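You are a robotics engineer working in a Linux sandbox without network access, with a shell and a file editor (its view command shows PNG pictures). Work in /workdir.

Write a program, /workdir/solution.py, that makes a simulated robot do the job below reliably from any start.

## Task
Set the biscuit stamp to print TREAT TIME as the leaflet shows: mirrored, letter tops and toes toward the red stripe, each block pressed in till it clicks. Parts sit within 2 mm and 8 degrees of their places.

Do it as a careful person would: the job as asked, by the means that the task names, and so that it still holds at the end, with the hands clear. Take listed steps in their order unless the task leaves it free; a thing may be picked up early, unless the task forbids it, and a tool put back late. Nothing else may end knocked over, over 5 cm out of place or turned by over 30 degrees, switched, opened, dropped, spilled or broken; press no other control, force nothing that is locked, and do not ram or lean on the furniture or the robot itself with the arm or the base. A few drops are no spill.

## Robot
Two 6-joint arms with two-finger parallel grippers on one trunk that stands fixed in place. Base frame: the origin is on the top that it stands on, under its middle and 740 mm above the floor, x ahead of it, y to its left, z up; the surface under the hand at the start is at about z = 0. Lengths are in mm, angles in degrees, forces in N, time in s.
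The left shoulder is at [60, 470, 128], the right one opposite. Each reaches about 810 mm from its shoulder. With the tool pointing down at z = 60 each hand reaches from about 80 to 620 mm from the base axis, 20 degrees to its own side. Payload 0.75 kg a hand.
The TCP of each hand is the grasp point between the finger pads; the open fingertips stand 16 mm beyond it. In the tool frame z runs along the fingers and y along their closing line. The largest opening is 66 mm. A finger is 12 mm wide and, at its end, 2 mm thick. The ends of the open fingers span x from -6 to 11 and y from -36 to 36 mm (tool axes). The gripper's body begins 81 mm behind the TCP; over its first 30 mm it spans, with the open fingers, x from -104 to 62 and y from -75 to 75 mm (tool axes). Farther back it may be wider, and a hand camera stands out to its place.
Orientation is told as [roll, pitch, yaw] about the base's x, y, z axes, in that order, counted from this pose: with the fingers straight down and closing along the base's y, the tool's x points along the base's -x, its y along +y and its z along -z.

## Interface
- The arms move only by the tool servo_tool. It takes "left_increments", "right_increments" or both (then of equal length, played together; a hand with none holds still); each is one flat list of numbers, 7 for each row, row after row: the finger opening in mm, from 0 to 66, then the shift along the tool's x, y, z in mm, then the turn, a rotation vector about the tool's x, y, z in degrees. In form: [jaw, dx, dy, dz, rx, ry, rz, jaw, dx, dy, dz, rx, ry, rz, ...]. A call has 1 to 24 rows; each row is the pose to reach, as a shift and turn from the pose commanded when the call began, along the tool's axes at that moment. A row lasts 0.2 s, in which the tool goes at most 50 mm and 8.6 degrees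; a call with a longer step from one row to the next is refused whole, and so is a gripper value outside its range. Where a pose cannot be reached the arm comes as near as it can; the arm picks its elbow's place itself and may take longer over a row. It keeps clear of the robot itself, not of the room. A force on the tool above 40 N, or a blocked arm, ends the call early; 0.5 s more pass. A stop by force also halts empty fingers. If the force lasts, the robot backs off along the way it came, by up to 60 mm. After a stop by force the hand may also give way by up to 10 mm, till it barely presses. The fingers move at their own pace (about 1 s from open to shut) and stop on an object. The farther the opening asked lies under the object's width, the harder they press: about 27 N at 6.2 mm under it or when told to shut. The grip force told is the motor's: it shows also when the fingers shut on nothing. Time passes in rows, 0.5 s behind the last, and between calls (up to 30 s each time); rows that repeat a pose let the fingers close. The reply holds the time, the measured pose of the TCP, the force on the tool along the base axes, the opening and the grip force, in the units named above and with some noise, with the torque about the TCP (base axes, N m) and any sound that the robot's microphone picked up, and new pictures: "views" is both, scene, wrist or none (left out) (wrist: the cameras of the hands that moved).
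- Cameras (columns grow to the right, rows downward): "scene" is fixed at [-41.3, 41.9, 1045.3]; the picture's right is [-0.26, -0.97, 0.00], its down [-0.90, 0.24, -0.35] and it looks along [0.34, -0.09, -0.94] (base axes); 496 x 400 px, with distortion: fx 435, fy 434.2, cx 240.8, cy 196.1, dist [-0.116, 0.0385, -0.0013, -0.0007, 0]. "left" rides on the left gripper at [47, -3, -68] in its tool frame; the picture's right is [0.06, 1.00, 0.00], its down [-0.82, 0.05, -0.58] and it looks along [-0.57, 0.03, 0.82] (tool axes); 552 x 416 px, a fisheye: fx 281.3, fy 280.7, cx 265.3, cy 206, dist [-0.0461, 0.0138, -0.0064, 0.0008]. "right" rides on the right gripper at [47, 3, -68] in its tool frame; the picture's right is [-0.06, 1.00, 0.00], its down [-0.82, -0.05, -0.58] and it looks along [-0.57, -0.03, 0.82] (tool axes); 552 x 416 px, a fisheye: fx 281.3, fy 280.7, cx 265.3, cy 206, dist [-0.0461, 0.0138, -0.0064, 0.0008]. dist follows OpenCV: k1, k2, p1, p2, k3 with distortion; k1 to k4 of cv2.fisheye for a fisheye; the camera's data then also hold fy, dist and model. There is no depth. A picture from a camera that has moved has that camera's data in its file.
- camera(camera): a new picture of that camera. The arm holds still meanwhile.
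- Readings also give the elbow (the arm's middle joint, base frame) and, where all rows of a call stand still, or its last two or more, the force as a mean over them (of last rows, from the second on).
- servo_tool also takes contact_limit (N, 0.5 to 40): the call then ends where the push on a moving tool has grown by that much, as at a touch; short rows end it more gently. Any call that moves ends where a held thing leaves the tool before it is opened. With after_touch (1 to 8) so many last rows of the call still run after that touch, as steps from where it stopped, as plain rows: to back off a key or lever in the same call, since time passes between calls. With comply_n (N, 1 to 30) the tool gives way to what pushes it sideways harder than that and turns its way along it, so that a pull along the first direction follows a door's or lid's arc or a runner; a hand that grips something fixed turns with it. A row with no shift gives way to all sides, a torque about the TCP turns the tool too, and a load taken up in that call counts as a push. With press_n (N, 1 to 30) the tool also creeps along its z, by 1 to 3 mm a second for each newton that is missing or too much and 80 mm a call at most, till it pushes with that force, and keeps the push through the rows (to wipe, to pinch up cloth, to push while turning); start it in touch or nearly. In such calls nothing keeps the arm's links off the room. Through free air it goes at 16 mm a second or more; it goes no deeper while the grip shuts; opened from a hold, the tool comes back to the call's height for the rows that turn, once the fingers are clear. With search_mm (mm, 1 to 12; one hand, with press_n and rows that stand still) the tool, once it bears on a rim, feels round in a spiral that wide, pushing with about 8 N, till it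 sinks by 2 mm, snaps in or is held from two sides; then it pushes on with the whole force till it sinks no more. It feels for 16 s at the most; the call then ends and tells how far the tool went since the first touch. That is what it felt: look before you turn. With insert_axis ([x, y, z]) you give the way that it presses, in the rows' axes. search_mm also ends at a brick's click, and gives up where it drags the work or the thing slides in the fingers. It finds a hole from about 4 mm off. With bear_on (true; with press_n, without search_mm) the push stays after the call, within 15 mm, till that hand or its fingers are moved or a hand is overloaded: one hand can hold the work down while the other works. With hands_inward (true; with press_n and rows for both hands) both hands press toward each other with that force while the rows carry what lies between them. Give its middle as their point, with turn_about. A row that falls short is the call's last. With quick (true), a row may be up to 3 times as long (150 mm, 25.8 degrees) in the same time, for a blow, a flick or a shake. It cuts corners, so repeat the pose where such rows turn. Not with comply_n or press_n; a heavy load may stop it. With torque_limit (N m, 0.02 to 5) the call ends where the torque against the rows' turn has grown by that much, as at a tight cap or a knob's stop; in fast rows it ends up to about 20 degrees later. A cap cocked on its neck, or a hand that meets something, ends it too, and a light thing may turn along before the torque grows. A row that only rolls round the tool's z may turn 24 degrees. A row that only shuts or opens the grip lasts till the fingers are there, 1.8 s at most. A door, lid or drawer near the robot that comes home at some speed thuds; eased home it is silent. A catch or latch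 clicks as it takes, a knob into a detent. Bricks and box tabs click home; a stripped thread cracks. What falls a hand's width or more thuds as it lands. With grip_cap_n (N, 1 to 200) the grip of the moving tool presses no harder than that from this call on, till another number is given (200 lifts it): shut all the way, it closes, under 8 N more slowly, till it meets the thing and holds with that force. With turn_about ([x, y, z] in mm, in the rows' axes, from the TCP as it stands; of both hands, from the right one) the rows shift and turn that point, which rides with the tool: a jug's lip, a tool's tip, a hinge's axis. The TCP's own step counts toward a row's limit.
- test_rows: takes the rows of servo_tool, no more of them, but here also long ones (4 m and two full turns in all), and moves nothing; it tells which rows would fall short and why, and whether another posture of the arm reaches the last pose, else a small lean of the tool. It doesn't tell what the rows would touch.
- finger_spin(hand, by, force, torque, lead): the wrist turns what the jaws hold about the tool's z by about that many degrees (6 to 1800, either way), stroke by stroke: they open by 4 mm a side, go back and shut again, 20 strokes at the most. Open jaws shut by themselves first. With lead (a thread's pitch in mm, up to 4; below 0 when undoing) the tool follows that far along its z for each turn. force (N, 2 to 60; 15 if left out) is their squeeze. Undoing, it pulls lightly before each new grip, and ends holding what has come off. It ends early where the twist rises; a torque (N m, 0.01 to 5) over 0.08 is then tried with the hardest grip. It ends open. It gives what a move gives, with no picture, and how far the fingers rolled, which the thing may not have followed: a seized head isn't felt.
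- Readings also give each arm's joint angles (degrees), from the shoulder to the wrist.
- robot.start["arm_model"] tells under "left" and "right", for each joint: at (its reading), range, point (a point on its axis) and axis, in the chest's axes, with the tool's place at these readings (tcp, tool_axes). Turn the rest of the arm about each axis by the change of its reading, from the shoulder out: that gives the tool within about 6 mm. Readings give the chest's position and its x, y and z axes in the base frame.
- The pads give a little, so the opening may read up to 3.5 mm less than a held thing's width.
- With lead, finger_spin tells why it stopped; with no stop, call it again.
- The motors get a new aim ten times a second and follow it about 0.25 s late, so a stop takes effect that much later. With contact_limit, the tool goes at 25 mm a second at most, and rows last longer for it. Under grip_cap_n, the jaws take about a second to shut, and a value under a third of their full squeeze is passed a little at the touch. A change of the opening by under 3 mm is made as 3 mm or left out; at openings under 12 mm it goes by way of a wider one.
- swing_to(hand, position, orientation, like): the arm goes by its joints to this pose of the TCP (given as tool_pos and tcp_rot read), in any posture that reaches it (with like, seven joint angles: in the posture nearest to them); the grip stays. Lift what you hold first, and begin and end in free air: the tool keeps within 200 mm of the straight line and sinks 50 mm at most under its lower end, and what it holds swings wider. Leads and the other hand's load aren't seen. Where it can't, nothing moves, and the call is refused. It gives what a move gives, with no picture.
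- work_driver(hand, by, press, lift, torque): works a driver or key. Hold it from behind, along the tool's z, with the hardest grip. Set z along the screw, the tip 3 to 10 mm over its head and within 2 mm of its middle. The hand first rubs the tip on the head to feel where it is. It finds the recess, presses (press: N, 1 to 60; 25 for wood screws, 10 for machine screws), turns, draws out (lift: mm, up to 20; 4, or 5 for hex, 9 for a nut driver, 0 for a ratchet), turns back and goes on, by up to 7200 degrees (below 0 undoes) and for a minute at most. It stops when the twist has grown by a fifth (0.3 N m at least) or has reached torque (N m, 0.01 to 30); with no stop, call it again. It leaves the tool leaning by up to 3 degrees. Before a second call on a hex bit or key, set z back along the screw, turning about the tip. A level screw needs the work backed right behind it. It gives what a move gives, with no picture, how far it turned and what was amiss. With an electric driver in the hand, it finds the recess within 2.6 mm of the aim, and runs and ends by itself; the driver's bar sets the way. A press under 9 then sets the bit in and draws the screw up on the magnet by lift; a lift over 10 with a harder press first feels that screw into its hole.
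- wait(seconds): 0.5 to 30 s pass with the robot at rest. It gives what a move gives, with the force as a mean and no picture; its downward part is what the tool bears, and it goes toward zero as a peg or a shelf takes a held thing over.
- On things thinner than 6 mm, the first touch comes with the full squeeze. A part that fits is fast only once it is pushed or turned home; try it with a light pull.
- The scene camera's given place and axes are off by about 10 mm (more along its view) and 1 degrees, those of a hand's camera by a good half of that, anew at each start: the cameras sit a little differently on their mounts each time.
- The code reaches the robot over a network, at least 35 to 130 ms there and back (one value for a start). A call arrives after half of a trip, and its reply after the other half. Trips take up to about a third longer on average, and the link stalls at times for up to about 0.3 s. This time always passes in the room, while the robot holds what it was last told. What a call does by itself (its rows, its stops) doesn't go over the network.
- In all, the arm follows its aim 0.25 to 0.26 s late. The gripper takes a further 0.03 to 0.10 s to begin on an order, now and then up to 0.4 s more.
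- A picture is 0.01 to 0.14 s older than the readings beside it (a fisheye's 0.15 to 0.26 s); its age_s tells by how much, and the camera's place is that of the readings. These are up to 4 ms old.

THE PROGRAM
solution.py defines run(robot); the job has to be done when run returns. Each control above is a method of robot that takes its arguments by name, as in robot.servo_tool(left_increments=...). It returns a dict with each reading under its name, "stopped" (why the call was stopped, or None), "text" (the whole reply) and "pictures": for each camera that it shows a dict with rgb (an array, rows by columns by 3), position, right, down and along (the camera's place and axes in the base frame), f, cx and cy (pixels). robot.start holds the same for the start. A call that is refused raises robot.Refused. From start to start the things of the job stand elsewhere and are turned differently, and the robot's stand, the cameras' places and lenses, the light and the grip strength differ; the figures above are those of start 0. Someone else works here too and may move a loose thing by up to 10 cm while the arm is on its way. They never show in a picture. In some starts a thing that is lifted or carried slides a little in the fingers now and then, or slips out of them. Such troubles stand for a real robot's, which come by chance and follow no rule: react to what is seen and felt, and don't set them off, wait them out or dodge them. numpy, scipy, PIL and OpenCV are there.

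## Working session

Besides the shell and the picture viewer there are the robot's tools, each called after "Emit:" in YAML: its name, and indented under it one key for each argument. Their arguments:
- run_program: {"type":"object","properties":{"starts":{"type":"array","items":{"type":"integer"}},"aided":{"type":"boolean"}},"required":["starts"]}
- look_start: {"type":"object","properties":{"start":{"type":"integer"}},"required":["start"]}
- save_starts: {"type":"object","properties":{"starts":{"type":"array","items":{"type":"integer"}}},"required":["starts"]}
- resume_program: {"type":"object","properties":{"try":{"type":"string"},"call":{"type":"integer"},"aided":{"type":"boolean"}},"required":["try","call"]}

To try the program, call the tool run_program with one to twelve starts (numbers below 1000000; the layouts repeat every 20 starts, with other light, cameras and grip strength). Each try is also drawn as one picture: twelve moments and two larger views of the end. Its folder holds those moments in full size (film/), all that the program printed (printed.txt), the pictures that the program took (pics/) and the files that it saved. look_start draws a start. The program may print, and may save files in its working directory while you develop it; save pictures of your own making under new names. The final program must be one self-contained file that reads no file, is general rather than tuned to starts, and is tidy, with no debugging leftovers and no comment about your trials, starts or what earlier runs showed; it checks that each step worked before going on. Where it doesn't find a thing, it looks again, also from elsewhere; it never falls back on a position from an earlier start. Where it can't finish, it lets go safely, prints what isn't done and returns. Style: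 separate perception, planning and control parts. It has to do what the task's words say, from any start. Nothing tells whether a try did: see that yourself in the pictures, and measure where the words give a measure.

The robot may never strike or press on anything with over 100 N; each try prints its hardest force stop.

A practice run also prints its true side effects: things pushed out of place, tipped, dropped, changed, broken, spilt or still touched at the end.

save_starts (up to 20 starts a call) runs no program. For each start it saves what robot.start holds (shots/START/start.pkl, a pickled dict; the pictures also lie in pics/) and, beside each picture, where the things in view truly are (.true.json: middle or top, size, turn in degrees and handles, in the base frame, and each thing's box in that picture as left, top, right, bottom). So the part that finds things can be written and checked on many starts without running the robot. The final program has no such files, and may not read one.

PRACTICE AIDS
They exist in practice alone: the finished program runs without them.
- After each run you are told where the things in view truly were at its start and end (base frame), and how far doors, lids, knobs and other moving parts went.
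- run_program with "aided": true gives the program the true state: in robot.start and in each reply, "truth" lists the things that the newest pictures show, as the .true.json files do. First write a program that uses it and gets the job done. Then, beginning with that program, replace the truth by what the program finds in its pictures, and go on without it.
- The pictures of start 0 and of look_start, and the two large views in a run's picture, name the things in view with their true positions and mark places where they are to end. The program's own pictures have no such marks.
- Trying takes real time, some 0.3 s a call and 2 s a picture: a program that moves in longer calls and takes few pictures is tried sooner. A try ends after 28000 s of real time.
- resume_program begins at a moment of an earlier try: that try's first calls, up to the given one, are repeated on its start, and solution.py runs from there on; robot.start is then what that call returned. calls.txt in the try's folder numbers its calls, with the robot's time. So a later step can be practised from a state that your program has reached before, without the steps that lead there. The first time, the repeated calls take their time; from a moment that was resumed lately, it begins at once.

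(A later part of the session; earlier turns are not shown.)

```bash
cd /workdir && cat src/l_job.py
```

```text
# =============================================================================
# The job
# =============================================================================

# Views of the bar for the calibration, for the right arm: offset from its middle, yaw and lean.
CALIBRATION_VIEWS = (((0, -40, 170), 0, 0), ((0, -40, 120), 45, 0), ((0, -40, 100), 90, 0), ((0, -100, 90), 90, 0),
                     ((-20, -90, 150), -30, 0), ((-20, -60, 140), -80, 0), ((-60, -100, 110), 0, -20), ((20, -60, 130), 0, 30))
MAX_STEPS, MAX_SEARCHES, MAX_ATTEMPTS, MAX_DIPS = 300, 6, 12, 9
PUSHES = (14, 22, 30, 38, 46)                 # N
IN_POCKET, ON_RIM, ON_HEADS = 3.3, 5.0, 12.3  # what a block's height over its seat tells


class Job:
    def __init__(self, robot):
        self.robot = robot
        self.arms = [Arm(robot, hand) for hand in ("left", "right")]
        self.world = World([arm.kinematics.shoulder for arm in self.arms])
        self.unparked = list(self.arms)
        self.grasp = self.held = None
        self.clicked, self.unpressed = set(), set()
        self.searches, self.bar_checked, self.click_force = 0, False, PUSHES[1]

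    # ---- getting about ----

    def travel(self, arm, posture, jaw):
        """Take an arm to a posture along a clear way, if need be through its rest; its jaws stay shut on a block."""
        hold, jaw = (self.grasp.hold, 0) if self.grasp and self.grasp.arm is arm else (None, jaw)
        for _ in range(3):
            paths = (route(self.world, arm.kinematics, arm.true_joints, goal, max(jaw, arm.opening), hold)
                     for goal in (posture, arm.rest))
            path = next((path for path in paths if path is not None), None)
            if path is None:
                raise Trouble(f"there is no clear way for the {arm.hand} arm")
            if not arm.follow(path, jaw):
                raise Trouble(f"the {arm.hand} arm was stopped on its way")
            if np.abs(arm.true_joints - posture).max() < 2.5:
                return
        raise Trouble(f"the {arm.hand} arm didn't arrive")

    def park(self, arm):
        if arm in self.unparked:
            self.travel(arm, arm.rest, OPEN)
            self.unparked.remove(arm)

    def go(self, arm, posture, jaw=OPEN):
        """Travel, once the other arm is out of the way."""
        for other in self.arms:
            if other is not arm:
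                self.park(other)
        self.unparked = [arm]
        self.travel(arm, posture, jaw)

    # ---- looking ----

    def scene_picture(self):
        for arm in self.arms:
            self.park(arm)
        return Picture(self.robot.camera(camera="scene")["pictures"]["scene"])

    def find_bar(self):
        """Find the bar from afar, then calibrate both arms on close views of it."""
        for place in self.places_from_afar():
            self.world.bar = self.world.board = place
            if all(self.calibrate_arm(arm) for arm in self.arms):
                return
        raise Trouble("the stamp bar wasn't found")

    def places_from_afar(self):
        """Likely poses of the bar in a new picture of the scene camera."""
        picture = self.scene_picture()
        middle = inverse(picture.frame) @ level_pose(260, 0, 0)
        for place in bar_places(picture, middle, (200, 200), np.arange(-180, 180, 4), 3):
            yield picture.frame @ place

    def find_bar_again(self):
        """Look at the whole bar from above: where it was, else where the scene camera has it."""
        world = self.world
        for place in itertools.chain([world.bar], self.places_from_afar()):
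            for arm, posture in itertools.islice(viewpoints(world, self.arms, place[:3, 3], 80), 1):
                self.go(arm, posture)
                picture = arm.look()
                fit = fit_bar(picture, inverse(picture.frame) @ place, world.filled, self.load_in(picture, arm), 60)
                trace("bar", picture, fit, world.bar)
                if fit.rating > 80:
                    bar = picture.frame @ fit.frame
                    world.bar = level_pose(*bar[:2, 3], heading(bar[:3, 0]))
                    return
        raise Trouble("the stamp bar wasn't found again")

    def load_in(self, picture, arm):
        """The pose, in the camera's frame, of the block that this arm holds, if any."""
        return inverse(picture.frame) @ picture.tool @ self.grasp.hold if self.grasp and self.grasp.arm is arm else None

    def calibrate_arm(self, arm):
        world, calibration, pictures = self.world, arm.calibration, []
        calibration.views = []
        for offset, yaw, lean in CALIBRATION_VIEWS:
            position = world.bar[:3, 3] * [1, 1, 0] + np.array(offset) * [1, -arm.side, 1]
            posture = arm.kinematics.posture(tool_pose(position, -arm.side * yaw, lean))
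            if arm.kinematics.room(posture) < 3 or world.clearance(arm.kinematics, posture, OPEN)[0] < 12:
                continue
            self.go(arm, posture)
            if not pictures:
                calibration.seen_mount = find_mounts([arm.look()], arm.opening, arm.told_mount)[0]
            picture = arm.look()
            pictures.append(picture)
            fit = fit_bar(picture, inverse(picture.frame) @ world.bar, rough=25 if calibration.views else 70, free=True)
            trace("calview", arm.hand, untwist(inverse(world.bar) @ picture.frame @ fit.frame), fit.support, fit.count)
            if fit.support > 0.7:
                calibration.add(picture.joints, fit)
                world.bar = world.board = calibrate([other.calibration for other in self.arms], world.bar)
        if len(calibration.views) < 4:
            return False
        calibration.seen_mount = min(find_mounts(pictures, arm.opening, arm.told_mount),
                                     key=lambda mount: calibration.misfit(mount, world.bar))
        trace("misfit", calibration.misfit(calibration.seen_mount, world.bar))
        world.bar = world.board = calibrate([other.calibration for other in self.arms], world.bar)
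        trace("cal", arm.hand, calibration.values, world.bar[:3, 3], heading(world.bar[:3, 0]))
        return True

    def survey(self):
        """Look over the board and the table round it for blocks; each time from other places."""
        world, spread = self.world, np.random.default_rng(self.searches)
        for arm in sorted(self.arms, key=lambda arm: arm not in self.unparked):
            for x, y in ((-60, 90), (100, 90), (100, 270), (-60, 270)):
                place = world.board[:3, 3] + [x, y * arm.side, -20] + min(self.searches, 3) * spread.uniform(-30, 30, 3) * [1, 1, 0]
                for _, posture in itertools.islice(viewpoints(world, [arm], place, 140), 1):
                    self.go(arm, posture)
                    note_spots(world, arm.look(), 450)
        if self.searches:
            note_spots(world, self.scene_picture(), 1400)
        self.searches += 1

    def inspect(self, block):
        """Take a close look at a place where there may be a block; each time from another side."""
        world = self.world
        for arm, posture in viewpoints(world, self.arms, block.position):
            tool = arm.kinematics.forward(posture)
            if all(angle_between(tool, earlier) > 50 for earlier in block.views):
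                block.views.append(tool)
                self.go(arm, posture)
                picture = arm.look()
                note_blocks(world, picture, 220)
                if block.sure or block.sighted is picture and len(block.views) < 4:
                    return
                break
        if block in world.blocks:
            world.blocks.remove(block)

    def look_at_load(self):
        """Measure how the block sits in the fingers, unless its glyph shows that it hasn't moved; returns the picture."""
        grasp, block = self.grasp, self.held
        picture = grasp.arm.look()
        if grasp.arm.opening < 10:
            raise Trouble("a block slipped out of the fingers")

        def mark():
            return find_mark(picture, self.load_in(picture, grasp.arm), block.glyph, 2.5, picture.beyond_lens)

        now = mark()
        trace("mark", now, grasp.mark)
        if grasp.dipped or now is None or grasp.mark is None or np.linalg.norm(now - grasp.mark) > 1.0:
            fit = fit_held(picture, grasp.hold, block.glyph)
            trace("held", picture, fit, grasp.hold)
            if fit.support > (0.55 if rest_of(picture.tool @ fit.frame) == "upright" else 0.78):
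                grasp.hold = fit.frame
        block.frame = picture.tool @ grasp.hold
        note_glyph(picture, block, picture.beyond_lens)
        grasp.hold = inverse(picture.tool) @ block.frame
        grasp.mark = mark()
        return picture

    def look_at_bar(self, arm, picture):
        """The bar's pose as a close picture has it; None if it doesn't show where it was."""
        world = self.world
        fit = fit_bar(picture, inverse(picture.frame) @ world.bar, world.filled, self.load_in(picture, arm))
        trace("bar", picture, fit, world.bar)
        bar = picture.frame @ fit.frame
        change = untwist(inverse(world.bar) @ bar) * [1, 1, 0, 0, 0, 1]
        if fit.rating < 25 or np.linalg.norm(change[:2]) > 5 or abs(change[5]) > 2:
            return None
        world.bar = world.bar @ twist(0.4 * change)
        return bar

    # ---- handling ----

    def pick(self, block, grasp):
        """Look at the block from just above, and take it if the plan still holds."""
        world, arm = self.world, grasp.arm
        planned = grasp.tool(block.frame)
        block.attempts += 1
        block.missed.append(planned)
        self.go(arm, arm.kinematics.posture(shifted(planned, HOVER * Z)), grasp.opening)
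        picture = arm.look()
        confirm_block(picture, block)
        note_blocks(world, picture, 170)
        grasp = block.sure and block in world.blocks and renew_grasp(world, block, grasp, planned)
        if not grasp:
            return
        target = grasp.tool(block.frame)
        if arm.line(shifted(target, 18 * Z), 8):
            arm.settle(shifted(target, 18 * Z), (grasp.opening - grasp.width) / 4.5, 3)
        if not arm.line(target, 8):
            raise Trouble("the fingers met something on their way down")
        arm.settle(target, 1.2, 3)
        trace("at", arm, target)
        if distance(arm.tool, target) > 4:
            block.doubt()
            raise Trouble("the fingers didn't get round the block")
        arm.grip(0)
        trace("at", arm, target)
        if abs(arm.opening - grasp.width + 1.2) > 2.8:
            block.doubt()
            arm.grip(grasp.opening)
            raise Trouble("the fingers didn't close on the block")
        grasp.hold = shifted(grasp.hold, ((inverse(arm.tool) @ block.frame)[:3, 3] - grasp.hold[:3, 3]) * [1, 0, 1])
        world.blocks.remove(block)
        self.grasp, self.held, block.missed = grasp, block, []
        if not arm.lift():
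            raise Trouble("the block couldn't be lifted")

    def put_away(self):
        """Put the held block into its pocket if it can go there, else set it down."""
        grasp, block = self.grasp, self.held
        grasp.tries += 1
        self.look_at_load()
        pocket = block.glyph and grasp.tries <= 3 and not grasp.dipped and plan_pocket(self.world, grasp, block.glyph)
        if pocket:
            self.insert(*pocket)
        elif grasp.tries <= 8:
            self.set_down()
        else:
            self.lay_down()

    def set_down(self):
        world, grasp, block, arm = self.world, self.grasp, self.held, self.grasp.arm
        plan = plan_set_down(world, self.arms, grasp, block, arm.tool)
        if plan is None:
            raise Trouble("there is no place to set a block down")
        trace("setdown", plan)
        hold = grasp.hold
        self.go(arm, arm.kinematics.posture(shifted(plan.tool, HOVER * Z)))
        picture = self.look_at_load()
        cover_block(picture, picture.hidden, inverse(picture.frame) @ block.frame, 6)
        note_blocks(world, picture, 170)
        target = shifted(plan.tool, (lowest_point(plan.tool @ hold) - lowest_point(plan.tool @ grasp.hold)) * Z)
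        if tilt(target @ grasp.hold) > tilt(target @ hold) + 4 or not has_room(world, grasp, target, None)[0] \
                or any(distance(other.frame, plan.frame) < 35 for other in world.blocks):
            return
        if not (arm.line(shifted(target, 10 * Z), 8) and arm.line(target, 5, touching=True)) \
                or arm.tool[2, 3] > target[2, 3] + 4.5 or distance(arm.tool, target) > 12:
            world.blocks.append(Block(plan.frame))
            raise Trouble("the block met something on its way down")
        trace("at", arm, target)
        resting = levelled(arm.tool @ grasp.hold)
        block.frame = pose(np.r_[resting[:2, 3], plan.frame[2, 3]], resting[:3, :3])
        world.blocks.append(block)
        self.let_go()

    def let_go(self):
        arm, opening = self.grasp.arm, self.grasp.opening
        self.grasp = self.held = None
        arm.grip(opening)
        if not arm.lift():
            raise Trouble("the hand couldn't be drawn back")

    def insert(self, index, place):
        """Bring the held block over its pocket, look, lower it in and press it home."""
        world, grasp, block, arm = self.world, self.grasp, self.held, self.grasp.arm
        self.go(arm, arm.kinematics.posture(shifted(grasp.tool(world.bar @ place), ABOVE_SEAT * Z)))
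        hold = grasp.hold
        bar = self.look_at_bar(arm, self.look_at_load())
        if bar is None and not self.bar_checked:
            self.find_bar_again()
            self.bar_checked = True
            return
        bar, self.bar_checked = world.bar if bar is None else bar, False
        if block.glyph != ROW[index] or block.readings < 2 or angle_between(hold, grasp.hold) > 10 \
                or not plan_pocket(world, grasp, block.glyph):
            return
        target = grasp.tool(pose((bar @ place)[:3, 3], turn(heading(bar[:3, 0]) * Z) @ place[:3, :3]))
        grasp.dipped = True     # a touch may turn the block in the fingers
        height = self.lower_into_pocket(arm, target, [side * bar[:3, 0] for side in (-1, 1) if index + side in world.filled])
        if self.press_in(arm, PUSHES[-1] if height < IN_POCKET else self.click_force):
            self.clicked.add(index)
        elif height < IN_POCKET and self.holds_in_pocket(place):
            self.unpressed.add(index)
        else:
            raise Trouble("the block didn't click into its pocket")
        world.filled.add(index)
        self.let_go()
        self.check_seat(arm, index)

    @staticmethod
    def lower_into_pocket(arm, target, neighbours):
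        """Pass the neighbours' heads, then the pocket's rim; returns the block's height over its seat.

        A block that stops on either is lifted and aimed anew.
        """
        search, arm.clicked = PocketSearch(target), False
        arm.settle(shifted(target, 27 * Z), 1.0, 3)
        past_heads = not neighbours
        for _ in range(MAX_DIPS):
            if past_heads:
                arm.dip(shifted(search.best(), 7 * Z), 3, 8)
            else:
                arm.dip(shifted(search.best(), 15 * Z - 0.8 * sum(neighbours)), 3.5, 5.5)
            trace("dip", arm, target)
            height = arm.tool[2, 3] - target[2, 3]
            if height < ON_RIM or arm.clicked and not arm.popped:
                return height
            if arm.popped or height > 20:
                break
            if past_heads or height > ON_HEADS:
                search.missed(arm.tool, (1.2, 9.0) if height > ON_HEADS else (0.8, 0.8))
            past_heads = height <= ON_HEADS
        raise Trouble("the block didn't go into its pocket")

    def press_in(self, arm, most):
        """Push harder and harder until it clicks; returns whether it did."""
        for force in PUSHES:
            if arm.clicked or arm.popped or force > most:
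                break
            free = arm.push(force)
            trace("pushed", force, arm.force, arm.tool[:3, 3], arm.clicked)
            if arm.clicked:
                self.click_force = max(self.click_force, force)
            if not free:
                break
        arm.relax()
        return arm.clicked

    def holds_in_pocket(self, place):
        """Whether the picture has the held block upright and deep in its pocket."""
        grasp = self.grasp
        bar = self.look_at_bar(grasp.arm, self.look_at_load())
        off = untwist(inverse((self.world.bar if bar is None else bar) @ place) @ self.held.frame)
        return grasp.mark is not None and np.linalg.norm(off[:2]) < 2.5 and off[2] < 4.5 and np.linalg.norm(off[3:]) < 6

    def check_seat(self, arm, index):
        """See from above that the right block stands in a pocket; returns the bar's pose, unless it is empty."""
        world, picture = self.world, arm.look()
        bar = self.look_at_bar(arm, picture)
        bar = world.bar if bar is None else bar
        found = read_glyph(picture, inverse(picture.frame) @ bar @ seat(index), play=2.0)
        trace("seat", picture, bar @ seat(index), index, found, index not in self.unpressed)
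        if found is None and index in self.unpressed:
            world.filled.remove(index)
            self.unpressed.remove(index)
            self.clicked.discard(index)
            world.blocks.append(Block(world.bar @ seat(index)))
            raise Trouble("a block isn't in its pocket")
        if found not in (None, (ROW[index], False)):
            self.clicked.discard(index)
        return bar

    def press_home(self, index):
        """Press with the shut fingers on a block that may not be fast."""
        arm, tool = plan_press(self.world, self.arms, index)
        self.go(arm, arm.kinematics.posture(shifted(self.world.bar @ tool, 15 * Z)), 40)
        top = self.check_seat(arm, index) @ tool
        arm.grip(0)
        arm.line(shifted(top, 5 * Z), 5)
        arm.settle(shifted(top, 5 * Z), 0.8, 3)
        arm.clicked = False
        arm.line(top, 5, touching=True)
        if self.press_in(arm, self.click_force + 8 if index in self.clicked else PUSHES[-1]):
            self.clicked.add(index)
        self.unpressed.remove(index)
        arm.lift()

    def recover(self):
        """After trouble: get the hand up, and note a block that it has lost."""
        for arm in self.unparked:
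            if arm.tool[2, 3] < 150 and arm.kinematics.room(arm.kinematics.posture(shifted(arm.tool, HOVER * Z))) > 0:
                arm.lift()
        if self.grasp:
            arm = self.grasp.arm
            lost = Block(pose(np.r_[(arm.tool @ self.grasp.hold)[:2, 3], 22]))
            arm.grip(0)
            if arm.opening < 10:
                self.world.blocks.append(lost)
                self.grasp = self.held = None

    # ---- the whole ----

    def step(self):
        """Do the next thing; returns False when there is nothing left to do or to try."""
        world = self.world
        if any(arm.popped for arm in self.arms):
            self.unpressed |= world.filled
            for arm in self.arms:
                arm.popped = False
        sure = [block for block in world.blocks if block.sure]
        doubtful = [block for block in world.blocks if not block.sure]
        if self.held:
            self.put_away()
        elif self.unpressed:
            self.press_home(min(self.unpressed))
        elif len(world.filled) == len(ROW):
            return False
        elif doubtful:
            here = self.unparked[0].tool if self.unparked else world.bar
            self.inspect(min(doubtful, key=lambda block: distance(block.frame, here)))
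        elif plan := plan_grasp(world, self.arms, [block for block in sure if block.attempts < MAX_ATTEMPTS]):
            trace("plan", *plan)
            self.pick(*plan)
        elif self.searches < MAX_SEARCHES:
            self.survey()
        else:
            return False
        return True

    def work(self):
        for _ in range(MAX_STEPS):
            trace("state", self)
            try:
                if not self.step():
                    return
            except Trouble as trouble:
                trace("TROUBLE", trouble)
                print(f"Trying again: {trouble}.")
                self.recover()

    def finish(self):
        """Let go of what is still held, get both hands clear and tell what isn't done."""
        for action in [self.lay_down] * bool(self.held) + [lambda arm=arm: self.park(arm) for arm in self.arms]:
            try:
                action()
            except (Trouble, self.robot.Refused) as trouble:
                print(f"While clearing up: {trouble}.")
        done = self.clicked - self.unpressed
        left = [f"{index + 1} ({glyph})" for index, glyph in enumerate(ROW) if index not in done]
        print("Not done: the right block hasn't clicked into pocket " + ", ".join(left) + "." if left else "The stamp is set.")

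    def lay_down(self):
        """Lower the held block straight down till it bears on something, and let go."""
        arm = self.grasp.arm
        for _ in range(40):
            goal = shifted(arm.tool, -6 * Z)
            if not arm.line(goal, 6, touching=True) or arm.tool[2, 3] > goal[2, 3] + 4.5:
                break
        self.world.blocks.append(Block(pose((arm.tool @ self.grasp.hold)[:3, 3])))
        self.let_go()


def run(robot):
    job = Job(robot)
    trace("start", robot.start)
    try:
        job.find_bar()
        job.work()
    except (Trouble, robot.Refused) as trouble:
        print(f"Giving up: {trouble}.")
    job.finish()
```

```bash
cd /workdir && cat src/a_head.py src/b_models.py src/c_picture.py
```

```text
"""Set the biscuit stamp to print TREAT TIME.

Parts of this file: geometry and part models, perception, arm calibration,
planning, control, and the job itself (run).  Lengths are in mm, angles in degrees.
"""
import itertools

import cv2
import numpy as np
from scipy.optimize import least_squares

# =============================================================================
# Geometry
# =============================================================================

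X, Y, Z = np.eye(3)
FINGERS_DOWN = np.diag([-1.0, 1.0, -1.0])


def turn(vector):
    """Rotation matrix of a rotation vector."""
    return cv2.Rodrigues(np.radians(np.asarray(vector, float)))[0]


def turn_vector(matrix):
    """Rotation vector of a rotation matrix."""
    skew = np.array([matrix[2, 1] - matrix[1, 2], matrix[0, 2] - matrix[2, 0], matrix[1, 0] - matrix[0, 1]]) / 2
    sine, cosine = np.linalg.norm(skew), (np.trace(matrix) - 1) / 2
    if cosine < -0.9:
        return np.degrees(cv2.Rodrigues(np.ascontiguousarray(matrix))[0].ravel())
    return np.degrees(skew * (np.arctan2(sine, cosine) / sine if sine > 1e-12 else 1.0))


def pose(position=(0, 0, 0), rotation=None):
    """A 4 x 4 pose, or a stack of them."""
    position, rotation = np.asarray(position, float), np.eye(3) if rotation is None else rotation
    result = np.zeros(np.broadcast_shapes(position.shape[:-1], rotation.shape[:-2]) + (4, 4))
    result[..., :3, :3], result[..., :3, 3], result[..., 3, 3] = rotation, position, 1.0
    return result


def twist(six):
    """Pose from a shift and a rotation vector."""
    return pose(six[:3], turn(six[3:]))


def untwist(frame):
    return np.r_[frame[:3, 3], turn_vector(frame[:3, :3])]


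def inverse(frame):
    return pose(-frame[:3, :3].T @ frame[:3, 3], frame[:3, :3].T)


def carry(frame, points):
    """Points moved by a pose, or by each of a stack of poses."""
    if frame.ndim == 2:
        return np.asarray(points, float) @ frame[:3, :3].T + frame[:3, 3]
    return points @ np.swapaxes(frame[:, :3, :3], 1, 2) + frame[:, None, :3, 3]


def shifted(frame, shift):
    return pose(frame[..., :3, 3] + shift, frame[..., :3, :3])


def unit(vectors):
    return vectors / (np.linalg.norm(vectors, axis=-1, keepdims=True) + 1e-12)


def nearest_rotation(matrix):
    u, _, v = np.linalg.svd(matrix)
    return u @ v


def heading(vector):
    return np.degrees(np.arctan2(vector[..., 1], vector[..., 0]))


def wrap(angle):
    return (angle + 180) % 360 - 180


def distance(a, b):
    return float(np.linalg.norm(a[:3, 3] - b[:3, 3]))


def angle_between(a, b):
    return float(np.linalg.norm(turn_vector(a[:3, :3].T @ b[:3, :3])))


def box_corners(low, high):
    return np.array(list(itertools.product(*zip(low, high))), float)


def tool_pose(position, yaw, lean=0.0):
    """Fingers down, turned by yaw; a positive lean lifts the side of the hand camera."""
    return pose(position, turn(yaw * Z) @ FINGERS_DOWN @ turn(lean * Y))


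# =============================================================================
# The parts
# =============================================================================

# Bar frame: x along the row of pockets, y toward the red stripe, z up, origin on the middle of its top.
PITCH, POCKET, POCKET_DEPTH = 18.0, (14.75, 20.8), 8.0
BAR_HALF, STRIPE_FROM, BAR_TOP, BOARD_TOP = (113.0, 19.0), 13.4, 43.0, 12.0
BAR = ((-116, -22, -31), (116, 22, 0))
# The board, the cradle on it and the room that the leaflets stand in, in the frame of the bar in its cradle.
BOARD, CRADLE = ((-320, -108, -60), (320, 212, -31)), ((-131, -31, -31), (131, 31, -22))
LEAFLET_FACE, BEHIND_BOARD = pose([0, 220, -BAR_TOP], turn(-25 * X)), ((-600, 295, -60), (600, 600, 230))
# The leaflet's row as seen from above, left to right with the stripe on top.
ROW = ("paw", "E", "M", "I", "T", "bone", "T", "A", "E", "R", "T", "paw")

# Block frame: as the bar's when the block is set; origin in the middle of its head.
HEAD = (np.array([-8.5, -12.0, -7.5]), np.array([8.5, 12.0, 7.5]))
FOOT = (np.array([-6.9, -10.0, -14.5]), np.array([6.9, 10.0, -7.5]))
GLYPH = (np.array([-6.8, -9.6, 7.5]), np.array([6.8, 9.6, 10.5]))
BLOCK = (np.array([-8.5, -12.0, -14.5]), np.array([8.5, 12.0, 10.5]))
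FACE_MIDDLE, HEAD_ROUND, FOOT_ROUND = HEAD[1] * Z, 0.6, 1.1


class Block:
    """A loose block.  Unless it is `sure`, only its place is known; once its glyph is read, y points to that one's top."""

    def __init__(self, frame, sure=False):
        self.frame, self.sure = frame, sure
        self.glyph, self.readings = None, 0
        self.views, self.sighted = [], None
        self.attempts, self.missed = 0, []

    def doubt(self):
        self.sure, self.glyph, self.readings, self.views = False, None, 0, []

    @property
    def position(self):
        return self.frame[:3, 3]


def pocket_x(index):
    return (index - (len(ROW) - 1) / 2) * PITCH


def seat(index):
    """Pose, in the bar's frame, of a block that is set."""
    return pose([pocket_x(index), 0, -HEAD[0][2]])


# =============================================================================
# Perception
# =============================================================================

class Picture:
    """One picture with its lens.  `frame` is the best known pose of the camera in the base frame."""

    def __init__(self, data):
        self.rgb = np.ascontiguousarray(np.asarray(data["rgb"])[..., :3], dtype=np.float32)
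        self.smooth = cv2.GaussianBlur(self.rgb, (0, 0), 0.7)
        self.size = np.array(self.rgb.shape[1::-1])
        self.focal = np.array([data["f"], data.get("fy", data["f"])], float)
        self.centre = np.array([data["cx"], data["cy"]], float)
        self.fisheye = data.get("model") == "fisheye"
        self.dist = np.asarray(data.get("dist", np.zeros(5)), float)
        axes = np.array([data["right"], data["down"], data["along"]], float).T
        self.told = pose(data["position"], nearest_rotation(axes))
        self.frame = self.told
        self.hidden = np.zeros(self.rgb.shape[:2], np.uint8)
        if self.fisheye:
            self.hidden[:] = 1
            cv2.circle(self.hidden, tuple(int(c) for c in self.size // 2), int(0.5 * self.size[0]), 0, -1)
        self.beyond_lens = self.hidden.copy()

    def project(self, points):
        """Pixels of points given in the camera's frame."""
        k, flat, depth = self.dist, points[..., :2], points[..., 2:]
        if self.fisheye:
            radius = np.linalg.norm(flat, axis=-1, keepdims=True) + 1e-9
            theta = np.arctan2(radius, depth)
            t2 = np.minimum(theta * theta, 2.0)
            return flat * (theta * (1 + t2 * (k[0] + t2 * (k[1] + t2 * (k[2] + t2 * k[3])))) / radius) \
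                * self.focal + self.centre
        flat = flat / np.maximum(depth, 1e-3)
        a, b = flat[..., 0], flat[..., 1]
        r2 = a * a + b * b
        gain = 1 + r2 * (k[0] + r2 * (k[1] + r2 * k[4]))
        bent = np.stack([a * gain + 2 * k[2] * a * b + k[3] * (r2 + 2 * a * a),
                         b * gain + k[2] * (r2 + 2 * b * b) + 2 * k[3] * a * b], -1)
        return bent * self.focal + self.centre

    def pixels(self, points):
        """Pixels of points given in the base frame."""
        return self.project(carry(inverse(self.frame), points))

    def rays(self, pixels):
        """Directions, in the camera's frame, of pixels."""
        pixels = np.asarray(pixels, float).reshape(-1, 1, 2)
        lens = np.array([[self.focal[0], 0, self.centre[0]], [0, self.focal[1], self.centre[1]], [0, 0, 1]])
        undo = cv2.fisheye.undistortPoints if self.fisheye else cv2.undistortPoints
        flat = undo(pixels, lens, self.dist).reshape(-1, 2)
        return unit(np.c_[flat, np.ones(len(flat))])

    def on_level(self, pixels, height):
        """Where the rays of pixels meet a level plane."""
        rays, eye = self.rays(pixels) @ self.frame[:3, :3].T, self.frame[:3, 3]
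        return eye + rays * ((height - eye[2]) / np.minimum(rays[:, 2:], -1e-3))

    def sample(self, pixels, image=None):
        image = self.smooth if image is None else image
        pixels = np.asarray(pixels, np.float32)
        return cv2.remap(image, pixels[..., 0], pixels[..., 1], cv2.INTER_LINEAR, borderMode=cv2.BORDER_REPLICATE)

    def shows(self, pixels, hidden=None, rim=3):
        hidden = self.hidden if hidden is None else hidden
        inside = ((pixels >= rim) & (pixels < self.size - 1 - rim)).all(-1)
        index = np.clip(np.rint(pixels), 0, self.size - 1).astype(int)
        return inside & (hidden[index[..., 1], index[..., 0]] == 0)

    def cover(self, mask, points, margin=0):
        """Mark the outline of a convex body (points in the camera's frame) in a mask."""
        if (points[:, 2] > -0.5 * np.linalg.norm(points, axis=1)).all():
            hull = cv2.convexHull(np.rint(self.project(points)).astype(np.int32))
            cv2.fillConvexPoly(mask, hull, 1)
            if margin:
                cv2.polylines(mask, [hull], True, 1, 2 * margin + 1)

    def flatten(self, plane, xs, ys, hidden=None):
        """The picture as it lies on the xy plane of a frame (given in the camera's frame), and what shows."""
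        grid = np.stack([*np.meshgrid(xs, ys), np.zeros((len(ys), len(xs)))], -1)
        pixels = self.project(carry(plane, grid))
        return self.sample(pixels), self.shows(pixels, hidden)


class Edges:
    """Points on the edges of a model, each with the edge's direction and the side that faces outward."""

    def __init__(self, lines, spacing):
        points, along, outward, line_of = [], [], [], []
        for number, (start, end, out) in enumerate(lines):
            start, end = np.asarray(start, float), np.asarray(end, float)
            count = max(2, round(np.linalg.norm(end - start) / spacing))
            for share in (np.arange(count) + 0.5) / count:
                points.append(start + share * (end - start))
                along.append(unit(end - start))
                outward.append(out)
                line_of.append(number)
        self.points, self.along = np.array(points), np.array(along)
        self.outward, self.line = np.array(outward, float), np.array(line_of)

    def in_picture(self, picture, frame, chosen=slice(None)):
        """Pixels of the points and the edges' outward normals in the picture."""
        points = self.points[chosen]
        pixels = picture.project(carry(frame, points))
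        along = unit(picture.project(carry(frame, points + 0.1 * self.along[chosen])) - pixels)
        normals = along[:, ::-1] * [-1, 1]
        out = picture.project(carry(frame, points + 0.1 * self.outward[chosen])) - pixels
        return pixels, normals * np.where((normals * out).sum(1) < 0, -1, 1)[:, None]


def find_steps(picture, pixels, normals, reach, strength):
    """Along each normal, the offset and size of the best step; strength() rates colour gradients."""
    offsets = np.arange(-np.ceil(2 * reach) - 2, np.ceil(2 * reach) + 3) / 2
    colours = picture.sample(pixels[:, None] + offsets[None, :, None] * normals[:, None])
    size = strength(colours[:, 2:] - colours[:, :-2], colours[:, 1:-1])
    inner = size[:, 1:-1]
    peaks = np.where((inner >= size[:, :-2]) & (inner >= size[:, 2:]), inner, 0)
    best = (np.sqrt(np.maximum(peaks, 0)) / (1 + 0.7 * (offsets[2:-2] / reach) ** 2)).argmax(1)
    rows = np.arange(len(best))
    before, top, after = size[rows, best], size[rows, best + 1], size[rows, best + 2]
    refined = np.clip(0.25 * (before - after) / np.minimum(before - 2 * top + after, -1e-6), -0.25, 0.25)
    return offsets[best + 2] + refined, peaks[rows, best]


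MARK_WEIGHT = 4.0     # a mark counts for as much as so many edge points


class Fit:
    """A model's pose in the camera's frame and how well the picture bears it out."""

    def __init__(self, frame, support=0.0, count=0, information=None):
        self.frame, self.support, self.count, self.information = frame, support, count, information
        self.rating = -1.0


def fit_edges(picture, edges, frame, visible, strength, floor, reaches, prior, spread, marks=()):
    """Move a model until its edges lie on the picture's.

    visible(frame) picks the edge points that show; the pose is held toward `prior`
    with `spread` (mm and degrees about the model's own axes).  Marks are pairs of
    a point of the model and the pixel at which it has been found.
    """
    stiffness = np.diag(1 / np.asarray(spread, float) ** 2)
    nudges = [twist(1e-2 * step) for step in np.eye(6)]
    for reach in reaches:
        chosen = np.flatnonzero(visible(frame))
        if len(chosen) < 12:
            return Fit(frame)
        points = edges.points[chosen]
        pixels, normals = edges.in_picture(picture, frame, chosen)
        offset, size = find_steps(picture, pixels, normals, reach, strength)
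        found, count = size > floor, len(points)
        for (point, pixel), normal in itertools.product(marks, np.eye(2)):
            expected = picture.project(carry(frame, point))
            points, pixels, normals = np.vstack([points, point]), np.vstack([pixels, expected]), np.vstack([normals, normal])
            offset, found = np.r_[offset, (pixel - expected) @ normal], np.r_[found, MARK_WEIGHT]
        slope = np.stack([((picture.project(carry(frame @ nudge, points)) - pixels) * normals).sum(1) / 1e-2
                          for nudge in nudges], 1)
        drift, step = untwist(inverse(prior) @ frame), np.zeros(6)
        for scale in (0.7 * reach, 0.4 * reach, max(0.25 * reach, 0.4)):
            weight = found / (1 + ((offset - slope @ step) / scale) ** 2) ** 2 / max(0.5, 0.3 * reach) ** 2
            information = (slope.T * weight) @ slope
            step = np.linalg.solve(information + stiffness, (slope.T * weight) @ offset - stiffness @ drift)
        frame = frame @ twist(step)
    good = (found * (np.abs(offset - slope @ step) < 0.8))[:count]
    return Fit(frame, good.mean(), int(good.sum()), information)
```

```bash
cd /workdir && cat src/d_bar.py src/e_fingers.py src/f_blocks.py
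```

```text
# ---- the bar ----------------------------------------------------------------

def bar_edges():
    lines = []
    (w, h), (half_x, half_y) = np.array(POCKET) / 2, BAR_HALF
    for index in range(len(ROW)):
        x = pocket_x(index)
        for side in (-1, 1):
            lines.append(([x + side * w, -h + 1.5, 0], [x + side * w, h - 1.5, 0], -side * X))
            lines.append(([x - w + 1.5, side * h, 0], [x + w - 1.5, side * h, 0], -side * Y))
    lines.append(([-half_x + 2, -half_y, 0], [half_x - 2, -half_y, 0], -Y))
    lines.append(([-half_x + 2, STRIPE_FROM, 0], [half_x - 2, STRIPE_FROM, 0], Y))
    for side in (-1, 1):
        for _ in range(2):
            lines.append(([side * half_x, -half_y + 1, 0], [side * half_x, STRIPE_FROM - 1, 0], side * X))
    return Edges(lines, 3.0)


BAR_EDGES = bar_edges()


def blue_falls(gradient, colour):
    """The grey frame is bluer than the wood, the stripe and the board around it."""
    return -gradient[..., 2] / (colour[..., 2].max(1, keepdims=True) + 25)


def redness(rgb):
    return (rgb[..., 0] - 1.6 * rgb[..., 1] + 0.6 * rgb[..., 2]) / (rgb.sum(-1) / 3 + 20)


def bar_pattern(xs, ys):
    """How blue and how red the bar's top is, seen straight from above."""
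    x, y = np.meshgrid(xs, ys)
    top = (np.abs(x) < BAR_HALF[0]) & (np.abs(y) < BAR_HALF[1])
    pockets = (np.abs(x % PITCH - PITCH / 2) < POCKET[0] / 2) & (np.abs(y) < POCKET[1] / 2) & (np.abs(x) < 6 * PITCH)
    stripe = top & (y > STRIPE_FROM)
    return np.stack([top & ~pockets & ~stripe, stripe], -1).astype(np.float32)


def bar_places(picture, guess, span, yaws, count):
    """Likely poses of the bar (camera frame) on the level of `guess`, within `span` of it."""
    cell = 1.5
    half = np.array([84, 18])
    pattern = cv2.GaussianBlur(bar_pattern(*(np.arange(-n, n + 1) * cell for n in half)), (0, 0), 1.2)
    pattern -= pattern.mean((0, 1))
    room = np.ceil(np.array(span) / cell).astype(int)
    places = []
    for yaw in yaws:
        plane = guess @ pose(rotation=turn(yaw * Z))
        flat, shown = picture.flatten(plane, *(np.arange(-n, n + 1) * cell for n in half + room))
        blue = flat[..., 2] / (cv2.blur(flat[..., 2], (31, 31)) + 10)
        cues = np.stack([np.clip(blue - 1, -0.6, 0.8), np.clip(redness(flat) - 0.25, 0, 0.6) * 2], -1)
        match = cv2.matchTemplate((cues * shown[..., None]).astype(np.float32), pattern, cv2.TM_CCORR)
        peaks = np.argwhere((match == cv2.dilate(match, np.ones((5, 5), np.uint8))) & (match > 0.7 * match.max()))
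        places += [(match[r, c], plane @ pose([(c - room[0]) * cell, (r - room[1]) * cell, 0])) for r, c in peaks]
    places.sort(key=lambda place: -place[0])
    return [frame for _, frame in places[:count]]


def fit_bar(picture, guess, filled=(), held=None, rough=0, free=False):
    """Pose of the bar in the camera's frame, from a guess; set blocks hide parts of it, but their glyphs mark it.

    The guess may be off by `rough`; its height and tilt are trusted unless the fit is `free`.
    """
    hidden, spread = picture.hidden.copy(), (6, 6, 6, 2, 2, 2) if free else (3, 3, 0.4, 0.2, 0.2, 1)
    if held is not None:
        cover_block(picture, hidden, held, 4)

    def refine(start, reaches, spread):
        mask, marks, shifts, missing = hidden.copy(), [], [], 0
        for index in filled:
            for score, _, shift in match_glyphs(picture, start @ seat(index), [ROW[index]], 4, hidden):
                missing += score < GOOD_MATCH
                if score >= GOOD_MATCH:
                    point = carry(seat(index), GLYPH[0][2] * Z)
                    marks.append((point, picture.project(carry(start, point + shift))))
                    shifts.append(shift)
        if marks:
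            start = start @ pose(np.median(shifts, 0))
        for index, box in itertools.product(filled, (HEAD, GLYPH)):
            picture.cover(mask, carry(start @ seat(index), box_corners(*box)), 2)

        def visible(frame):
            points = carry(frame, BAR_EDGES.points)
            steep = np.abs(unit(points) @ frame[:3, 2]) > 0.3
            return steep & picture.shows(picture.project(points), mask)

        scale = picture.focal[0] / np.linalg.norm(carry(start, BAR_EDGES.points), axis=1).min()
        reaches = [max(1.5, scale * mm) for mm in reaches]
        fit = fit_edges(picture, BAR_EDGES, start, visible, blue_falls, 0.035, reaches, start, spread, marks)
        fit.rating = fit.count * (2 - 1 / max(fit.support, 0.01)) + 12 * (len(marks) - missing)
        fit.marks = len(marks),missing
        return fit

    if rough:
        fits = [refine(start, (5, 5, 4, 3, 2, 1.5, 1, 0.5), (20, 20, 20, 4, 4, 4) if free else spread)
                for start in bar_places(picture, guess, (rough, rough), np.arange(-9, 10, 3), 5)]
        if not fits:
            return Fit(guess)
        guess = max(fits, key=lambda fit: fit.count).frame
        along = np.linspace(-PITCH, PITCH, 7 if filled else 3)
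        fits = [refine(guess @ pose(shift * X), (2, 1.2, 0.7), spread) for shift in along]
        guess = max(fits, key=lambda fit: fit.rating).frame
    return refine(refine(guess, (3, 2, 1.2, 0.7), spread).frame, (0.7, 0.5), spread)


# ---- the fingers ------------------------------------------------------------

# Edges of the finger on the +y side when the jaws are shut (tool frame): its end, its outer ridge,
# its inner edge and two sides of its cut-out, each with the number of points to look at.
FINGER_LINES = (((8.7, 0.0, 16.0), (-1.6, 0.0, 16.1), 8),
                ((8.7, 0.8, 16.0), (16.2, 17.25, -22.0), 25),
                ((-1.6, 0.0, 16.1), (-22.0, 5.55, -42.0), 25),
                ((2.6, 1.2, -4.5), (-18.85, 8.0, -55.9), 20),
                ((3.45, 1.2, -4.85), (9.45, 6.9, -43.2), 20))
FINGER_END = np.array([3.5, 0.0, 16.0])


def finger_outline(opening):
    points = np.vstack([np.add(a, np.linspace(0.1, 0.9, count)[:, None] * np.subtract(b, a))
                        for a, b, count in FINGER_LINES]) + opening / 2 * Y
    return np.vstack([points, points * [1, -1, 1]])


def find_mounts(pictures, opening, told):
    """Likely poses of the hand camera in the tool frame, from where the fingers show in its pictures; the best first."""
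    ridges = 0
    for picture in pictures:
        slopes = [cv2.Sobel(picture.smooth, cv2.CV_32F, *order) for order in ((1, 0), (0, 1))]
        ridges = ridges + np.minimum(sum((slope * slope).sum(-1) for slope in slopes), 120.0 ** 2) ** 0.25
    lens, outline = pictures[0], finger_outline(opening)

    def rate(shifts, blur):
        image = cv2.GaussianBlur(ridges, (0, 0), blur) - cv2.GaussianBlur(ridges, (0, 0), 4 * blur + 2)
        return np.concatenate([lens.sample(lens.project(carry(inverse(told), outline - part[:, None])), image).mean(1)
                               for part in np.array_split(shifts, 8)])

    across = np.arange(-14, 14.1, 1.0)
    shifts = np.array(list(itertools.product(across, across, np.arange(-32, 32.1, 2.0)))) @ told[:3, :3].T
    scores, mounts = rate(shifts, 2.0), []
    enough = 0.8 * scores.max()
    while scores.max() >= enough and len(mounts) < 3:
        best = shifts[scores.argmax()]
        scores[np.linalg.norm(shifts - best, axis=1) < 9] = -np.inf
        for blur, cell in ((1.0, 0.4), (0.6, 0.15)):
            near = best + cell * np.array(list(itertools.product(range(-4, 5), repeat=3)))
            best = near[rate(near, blur).argmax()]
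        mounts.append(shifted(told, best))
    return mounts


def cover_fingers(picture, mount, opening):
    """Mark the parts of a hand camera's picture that the fingers hide."""
    (apex, corner, _), (ridge, knee, _), (_, inner, _) = (map(np.array, line) for line in FINGER_LINES[:3])
    knee, inner = ridge + 1.25 * (knee - ridge), corner + 1.3 * (inner - corner)
    path = [inner, corner, apex, ridge, knee, (24, 34, -36), (24, 70, -36), (-30, 70, -60)]
    path = np.vstack([np.linspace(a, b, 8) for a, b in zip(path, path[1:] + path[:1])]) + opening / 2 * Y
    for side in (1, -1):
        outline = np.rint(picture.project(carry(inverse(mount), path * [1, side, 1]))).astype(np.int32)
        cv2.fillPoly(picture.hidden, [outline], 1)
        cv2.polylines(picture.hidden, [outline], True, 1, 5)


# ---- the blocks -------------------------------------------------------------

def hits_box(eye, through, box, beyond):
    """Whether rays from the eye through points meet a box, before those points or beyond them too."""
    rays = through - eye
    rays[np.abs(rays) < 1e-9] = 1e-9
    a, b = (box[0] - eye) / rays, (box[1] - eye) / rays
    enter, leave = np.minimum(a, b).max(1), np.maximum(a, b).min(1)
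    return (enter < leave) & (beyond | (enter < 1))


class BlockEdges(Edges):
    """The edges of a block's head and foot, which are a little rounded."""

    def __init__(self, spacing):
        lines, faces, radii = [], [], []
        for (low, high), radius in ((HEAD, HEAD_ROUND), (FOOT, FOOT_ROUND)):
            middle, half = (low + high) / 2, (high - low) / 2 - radius
            for along, a, b in ((X, Y, Z), (Y, X, Z), (Z, X, Y)):
                for first, second in itertools.product((a, -a), (b, -b)):
                    if low is HEAD[0] or second[2] < 1:
                        centre, reach = middle + half * (first + second), (half - 0.7) * along
                        lines.append((centre - reach, centre + reach, first + second))
                        faces.append((first, second))
                        radii.append(radius)
        super().__init__(lines, spacing)
        self.core, self.faces, self.radius = self.points, np.array(faces)[self.line], np.array(radii)[self.line, None]

    def seen_from(self, frame):
        """Set the points on the rounded edges for this view; returns which are outline and which creases."""
        eye = inverse(frame)[:3, 3]
        facing = ((eye - self.core)[:, None] * self.faces).sum(-1) > 0
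        rim = facing[:, 0] != facing[:, 1]
        across = unit(np.cross(self.along, eye - self.core))
        across *= np.sign((across * self.outward).sum(1, keepdims=True))
        across = np.where(rim[:, None], across, unit(self.outward))
        self.points = self.core + self.radius * across
        outside = self.points + 0.8 * across
        outline = rim & ~np.any([hits_box(eye, outside, box, True) for box in (HEAD, FOOT, GLYPH)], 0)
        self.unhidden = facing.any(1) & ~np.any([hits_box(eye, outside, box, False) for box in (HEAD, FOOT)], 0)
        return outline, self.unhidden & ~rim


BLOCK_EDGES = BlockEdges(1.2)


def cover_block(picture, mask, frame, margin=0):
    for box in (HEAD, FOOT, GLYPH):
        picture.cover(mask, carry(frame, box_corners(*box)), margin)


def pale_falls(gradient, colour):
    """A block is redder than the board and bluer than the wood."""
    level = colour.max(1, keepdims=True) + 25
    return np.maximum(-gradient[..., 0] / level[..., 0], -gradient[..., 2] / level[..., 2])


def fit_block(picture, frame, reaches, spread, hidden=None, mark=None):
    """Pose of a block in the camera's frame from its outline; reaches are in mm.

    A mark, the pixel of its face's middle, stands in for the edges that run close by the glyph.
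    """
    def visible(frame):
        outline, _ = BLOCK_EDGES.seen_from(frame)
        if mark is not None:
            outline &= ~hits_box(inverse(frame)[:3, 3], BLOCK_EDGES.points, (GLYPH[0] - [1.5, 1, 0], GLYPH[1] + [1.5, 1, 0]), False)
        return outline & picture.shows(picture.project(carry(frame, BLOCK_EDGES.points)), hidden)

    scale = picture.focal[0] / np.linalg.norm(frame[:3, 3])
    return fit_edges(picture, BLOCK_EDGES, frame, visible, pale_falls, 0.03, [max(1.2, scale * mm) for mm in reaches],
                     frame, spread, [] if mark is None else [(FACE_MIDDLE, mark)] * 5)


def paleness(rgb):
    return np.log(np.minimum(rgb[..., 0], 1.25 * rgb[..., 2]) + 15)


def find_spots(picture, within):
    """Places of pale spots of a block's size that the camera sees from above, at most `within` from it."""
    cell, height, eye = 2.5, 22.0, picture.frame[:3, 3]
    xs, ys = (np.arange(max(low, middle - within), min(high, middle + within), cell)
              for middle, low, high in zip(eye, (-120, -680), (680, 680)))
    flat, shown = picture.flatten(inverse(picture.frame) @ pose(height * Z), xs, ys)
    pale = cv2.GaussianBlur(paleness(flat), (0, 0), 0.8)
    ground = cv2.morphologyEx(pale, cv2.MORPH_OPEN, cv2.getStructuringElement(cv2.MORPH_ELLIPSE, (19, 19)))
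    rise = cv2.GaussianBlur((pale - ground) * shown, (0, 0), 2.2)
    rows, columns = np.nonzero((rise == cv2.dilate(rise, np.ones((13, 13), np.uint8))) & (rise > 0.3) & shown)
    spots = np.c_[xs[columns], ys[rows], np.full(len(rows), height)]
    reach = np.linalg.norm(spots - eye, axis=1)
    return spots[(reach < within) & (eye[2] - height > 0.4 * reach)]


# How a block can rest: its rotation at yaw 0, the height of its origin, and the yaws that look different.
RESTS = {"flat": (turn(-90 * Y), 8.5, 360), "on edge": (turn(90 * X), 12.0, 360),
         "upright": (np.eye(3), 14.5, 180), "inverted": (turn(180 * X), 10.5, 180)}
COARSE_EDGES = BlockEdges(2.5)
RESTING_SPREAD = np.array([4.0, 4.0, 1.3, 1.0, 1.0, 8.0])


def rest_of(frame):
    """The name of the rest that is nearest to a pose."""
    axis = np.abs(frame[2, :3]).argmax()
    return ("flat", "on edge", "upright" if frame[2, 2] > 0 else "inverted")[axis]


def levelled(frame):
    """A block's pose with its tilt from the nearest rest taken out."""
    axis = np.abs(frame[2, :3]).argmax()
    up = frame[:3, axis] * np.sign(frame[2, axis])
    return pose(frame[:3, 3], turn(unit(np.cross(up, Z)) * np.degrees(np.arccos(min(up[2], 1.0)))) @ frame[:3, :3])


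def fit_resting(picture, frame, reaches):
    """A block's pose in the base frame, held near its level and its rest; a face in view has to show a glyph."""
    spread = np.sqrt(np.kron(np.eye(2), frame[:3, :3].T ** 2) @ RESTING_SPREAD ** 2)
    fit = fit_block(picture, inverse(picture.frame) @ frame, reaches, spread)
    fit.rating = rate_block(picture, fit.frame) if fit.count else -1.0
    for score, *_ in rank_glyphs(picture, fit.frame)[:1] if fit.rating > 0 else []:
        fit.rating += np.clip(2 * (score - 0.8), -0.4, 0.25 * (rest_of(frame) == "upright"))
    fit.frame = picture.frame @ fit.frame
    return fit


def rate_block(picture, frame, hidden=None):
    """How well a block at this pose (camera frame) explains the picture: near 1 if it does."""
    middle, scale = picture.project(frame[:3, 3]), picture.focal[0] / np.linalg.norm(frame[:3, 3])
    low, high = (np.clip(middle + way * 30 * scale, 0, picture.size).astype(int) for way in (-1, 1))
    window, eye = np.s_[low[1]:high[1], low[0]:high[0]], inverse(frame)[:3, 3]
    body, glyph, seams = np.zeros((3, *picture.hidden.shape), np.uint8)
    for mask, box in ((body, HEAD), (body, FOOT), (glyph, GLYPH)):
        picture.cover(mask, carry(frame, box_corners(*box)))
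    outline, crease = BLOCK_EDGES.seen_from(frame)
    for line in np.unique(BLOCK_EDGES.line[BLOCK_EDGES.unhidden]):
        ends = BLOCK_EDGES.points[BLOCK_EDGES.unhidden & (BLOCK_EDGES.line == line)][[0, -1]]
        cv2.polylines(seams, [np.rint(picture.project(carry(frame, ends))).astype(np.int32)], False, 1, int(1.5 * scale) + 2)
    if eye[2] < HEAD[0][2]:
        picture.cover(seams, carry(frame, box_corners(HEAD[0], HEAD[1] * [1, 1, -1])), 2)
    body, glyph, seams, colour = body[window], glyph[window], seams[window], picture.smooth[window]
    shown = (picture.hidden if hidden is None else hidden)[window] == 0
    if eye[2] < HEAD[1][2]:
        glyph = glyph & ~body

    def grown(mask, pixels):
        return cv2.dilate(mask, np.ones((3, 3), np.uint8), iterations=int(pixels)) > 0

    inside = ~grown(1 - body | glyph, 2) & shown
    if inside.sum() < 20:
        return -1.0
    around, area = grown(body, 5 * scale) & ~grown(body, 1) & shown, body.sum()
    pale = paleness(colour)
    cream = np.median(colour[inside & (pale >= np.percentile(pale[inside], 60))], 0)
    tint = np.log((colour[..., 0] + 5) / (colour[..., 2] + 5) * (cream[2] + 5) / (cream[0] + 5))
    shade, red = pale - paleness(cream), np.clip((redness(colour) - redness(cream) - 0.17) / 0.1, 0, 1)
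    creamy = (tint > -0.12) & (tint < 0.2 - 0.35 * shade)
    busy = np.hypot(*np.gradient(pale)) > 0.06
    marked = (glyph > 0) & shown
    faults = (1 - creamy[inside].mean(),
              2 * (around & creamy & (shade > -0.35)).sum() / area,
              3 * (busy & inside & (seams == 0)).sum() / area,
              2 * (red * (shade < -0.7))[(around | inside) & ~grown(glyph, 2)].sum() / area,
              max(0, marked.sum() - 4 * (shade[marked] < -0.6).sum()) / area)
    pixels, normals = BLOCK_EDGES.in_picture(picture, frame, outline)
    weight = picture.shows(pixels, hidden) * np.linalg.norm(
        np.cross(unit(BLOCK_EDGES.points[outline] - eye), BLOCK_EDGES.along[outline]), axis=1)
    _, size = find_steps(picture, pixels, normals, 1.0, pale_falls)
    edges = (weight * np.minimum(size / 0.05, 1)).sum() / (weight.sum() + 1)
    rate_block.parts = (edges, *faults)
    return float(edges - sum(faults))


def shows_whole(picture, position):
    """Whether nothing hides a block at this place."""
    ring = np.array([turn(angle * Z) @ X for angle in range(0, 360, 30)]) * 15
    centre = carry(inverse(picture.frame), position)
    return bool(picture.shows(picture.project(np.vstack([centre, centre + ring]))).all())


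def identify(picture, spot, levels):
    """The best fit of a resting block to the pale spot at this place."""
    camera = inverse(picture.frame)
    pixel = picture.pixels(spot)
    scale = picture.focal[0] / np.linalg.norm(carry(camera, spot))
    blurred = np.log(cv2.GaussianBlur(picture.rgb[..., ::2], (0, 0), 0.7 * scale) + 25)
    slopes = np.dstack([cv2.Sobel(blurred, cv2.CV_32F, *order, scale=scale / 8) for order in ((1, 0), (0, 1))])
    shifts = scale * np.array(list(itertools.product(np.arange(-10, 10.1, 1.25), repeat=2)))
    guesses = []
    for level, (rotation, height, period) in itertools.product(levels, RESTS.values()):
        middle = picture.on_level(pixel, level + height)[0]
        scored = []
        for yaw in range(0, period, 10):
            frame = camera @ pose(middle, turn(yaw * Z) @ rotation)
            outline, crease = COARSE_EDGES.seen_from(frame)
            pixels, normals = COARSE_EDGES.in_picture(picture, frame, outline | crease)
            slope, outline = picture.sample(pixels + shifts[:, None], slopes), outline[outline | crease]
            rise = slope[..., :2] * normals[:, :1] + slope[..., 2:] * normals[:, 1:]
            fall = np.where(outline, np.maximum(0, -rise.min(-1)), np.abs(rise[..., 0]))
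            scores = (fall / (fall + 0.08)) @ np.where(outline, 1, 0.6) / (outline.sum() + 0.3 * (~outline).sum())
            scored.append((scores.max(), yaw, pixel + shifts[scores.argmax()]))
        for before, (score, yaw, place), after in zip(scored[-1:] + scored, scored, scored[1:] + scored[:1]):
            if score >= max(before[0], after[0]):
                guesses.append((score, pose(picture.on_level(place, level + height)[0], turn(yaw * Z) @ rotation)))
    guesses.sort(key=lambda guess: -guess[0])
    fits = [fit_resting(picture, frame, (1.5, 1.2, 0.8, 0.5)) for _, frame in guesses[:5 + 5 * len(levels)]]
    identify.fits = fits
    return max(fits, key=lambda fit: fit.rating)


def refit(picture, frame):
    """The best fit of a resting block near the pose that it is thought to have."""
    fits = []
    for shift in itertools.product((0, -4, 4), (0, -4, 4), (0,)):
        fits.append(fit_resting(picture, shifted(frame, shift), (3, 2, 1.2, 0.8, 0.5)))
        if fits[-1].rating > 0.88 and fits[-1].support > 0.75:
            break
    return max(fits, key=lambda fit: fit.rating)


def fit_held(picture, hold, glyph):
    """Pose, in the tool frame, of the block between the fingers; it may have slid or turned on the pads."""
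    camera = inverse(picture.frame) @ picture.tool
    mark = find_mark(picture, camera @ hold, glyph, 8, picture.beyond_lens)

    def fit_from(start, reaches, spread):
        if mark is not None:
            face, ray = carry(camera @ start, FACE_MIDDLE), picture.rays(mark)[0]
            start = shifted(start, (ray * (ray @ face) - face) @ camera[:3, :3])
        spread = np.sqrt(np.kron(np.eye(2), start[:3, :3].T ** 2) @ np.array(spread) ** 2)
        fit = fit_block(picture, camera @ start, reaches, spread, picture.beyond_lens, mark)
        fit.rating = rate_block(picture, fit.frame, picture.beyond_lens) + fit.support if fit.count else -1.0
        fit.frame = inverse(camera) @ fit.frame
        return fit

    best = fit_from(hold, (2, 1.5, 1, 0.5), (1.5, 1, 1.5, 0.5, 1.5, 0.5))
    if best.support < 0.8:
        for x, z, angle in itertools.product((-4, 0, 4) if mark is None else (0,), (-5, 0, 5), (-16, -8, 0, 8, 16)):
            start = pose(hold[:3, 3] + [x, 0, z], turn(angle * Y) @ hold[:3, :3])
            fit = fit_from(start, (2.5, 2, 1.2, 0.8, 0.5), (3, 1, 3, 0.5, 5, 0.5))
            if fit.rating > best.rating + 0.1:
                best = fit
    return best
```

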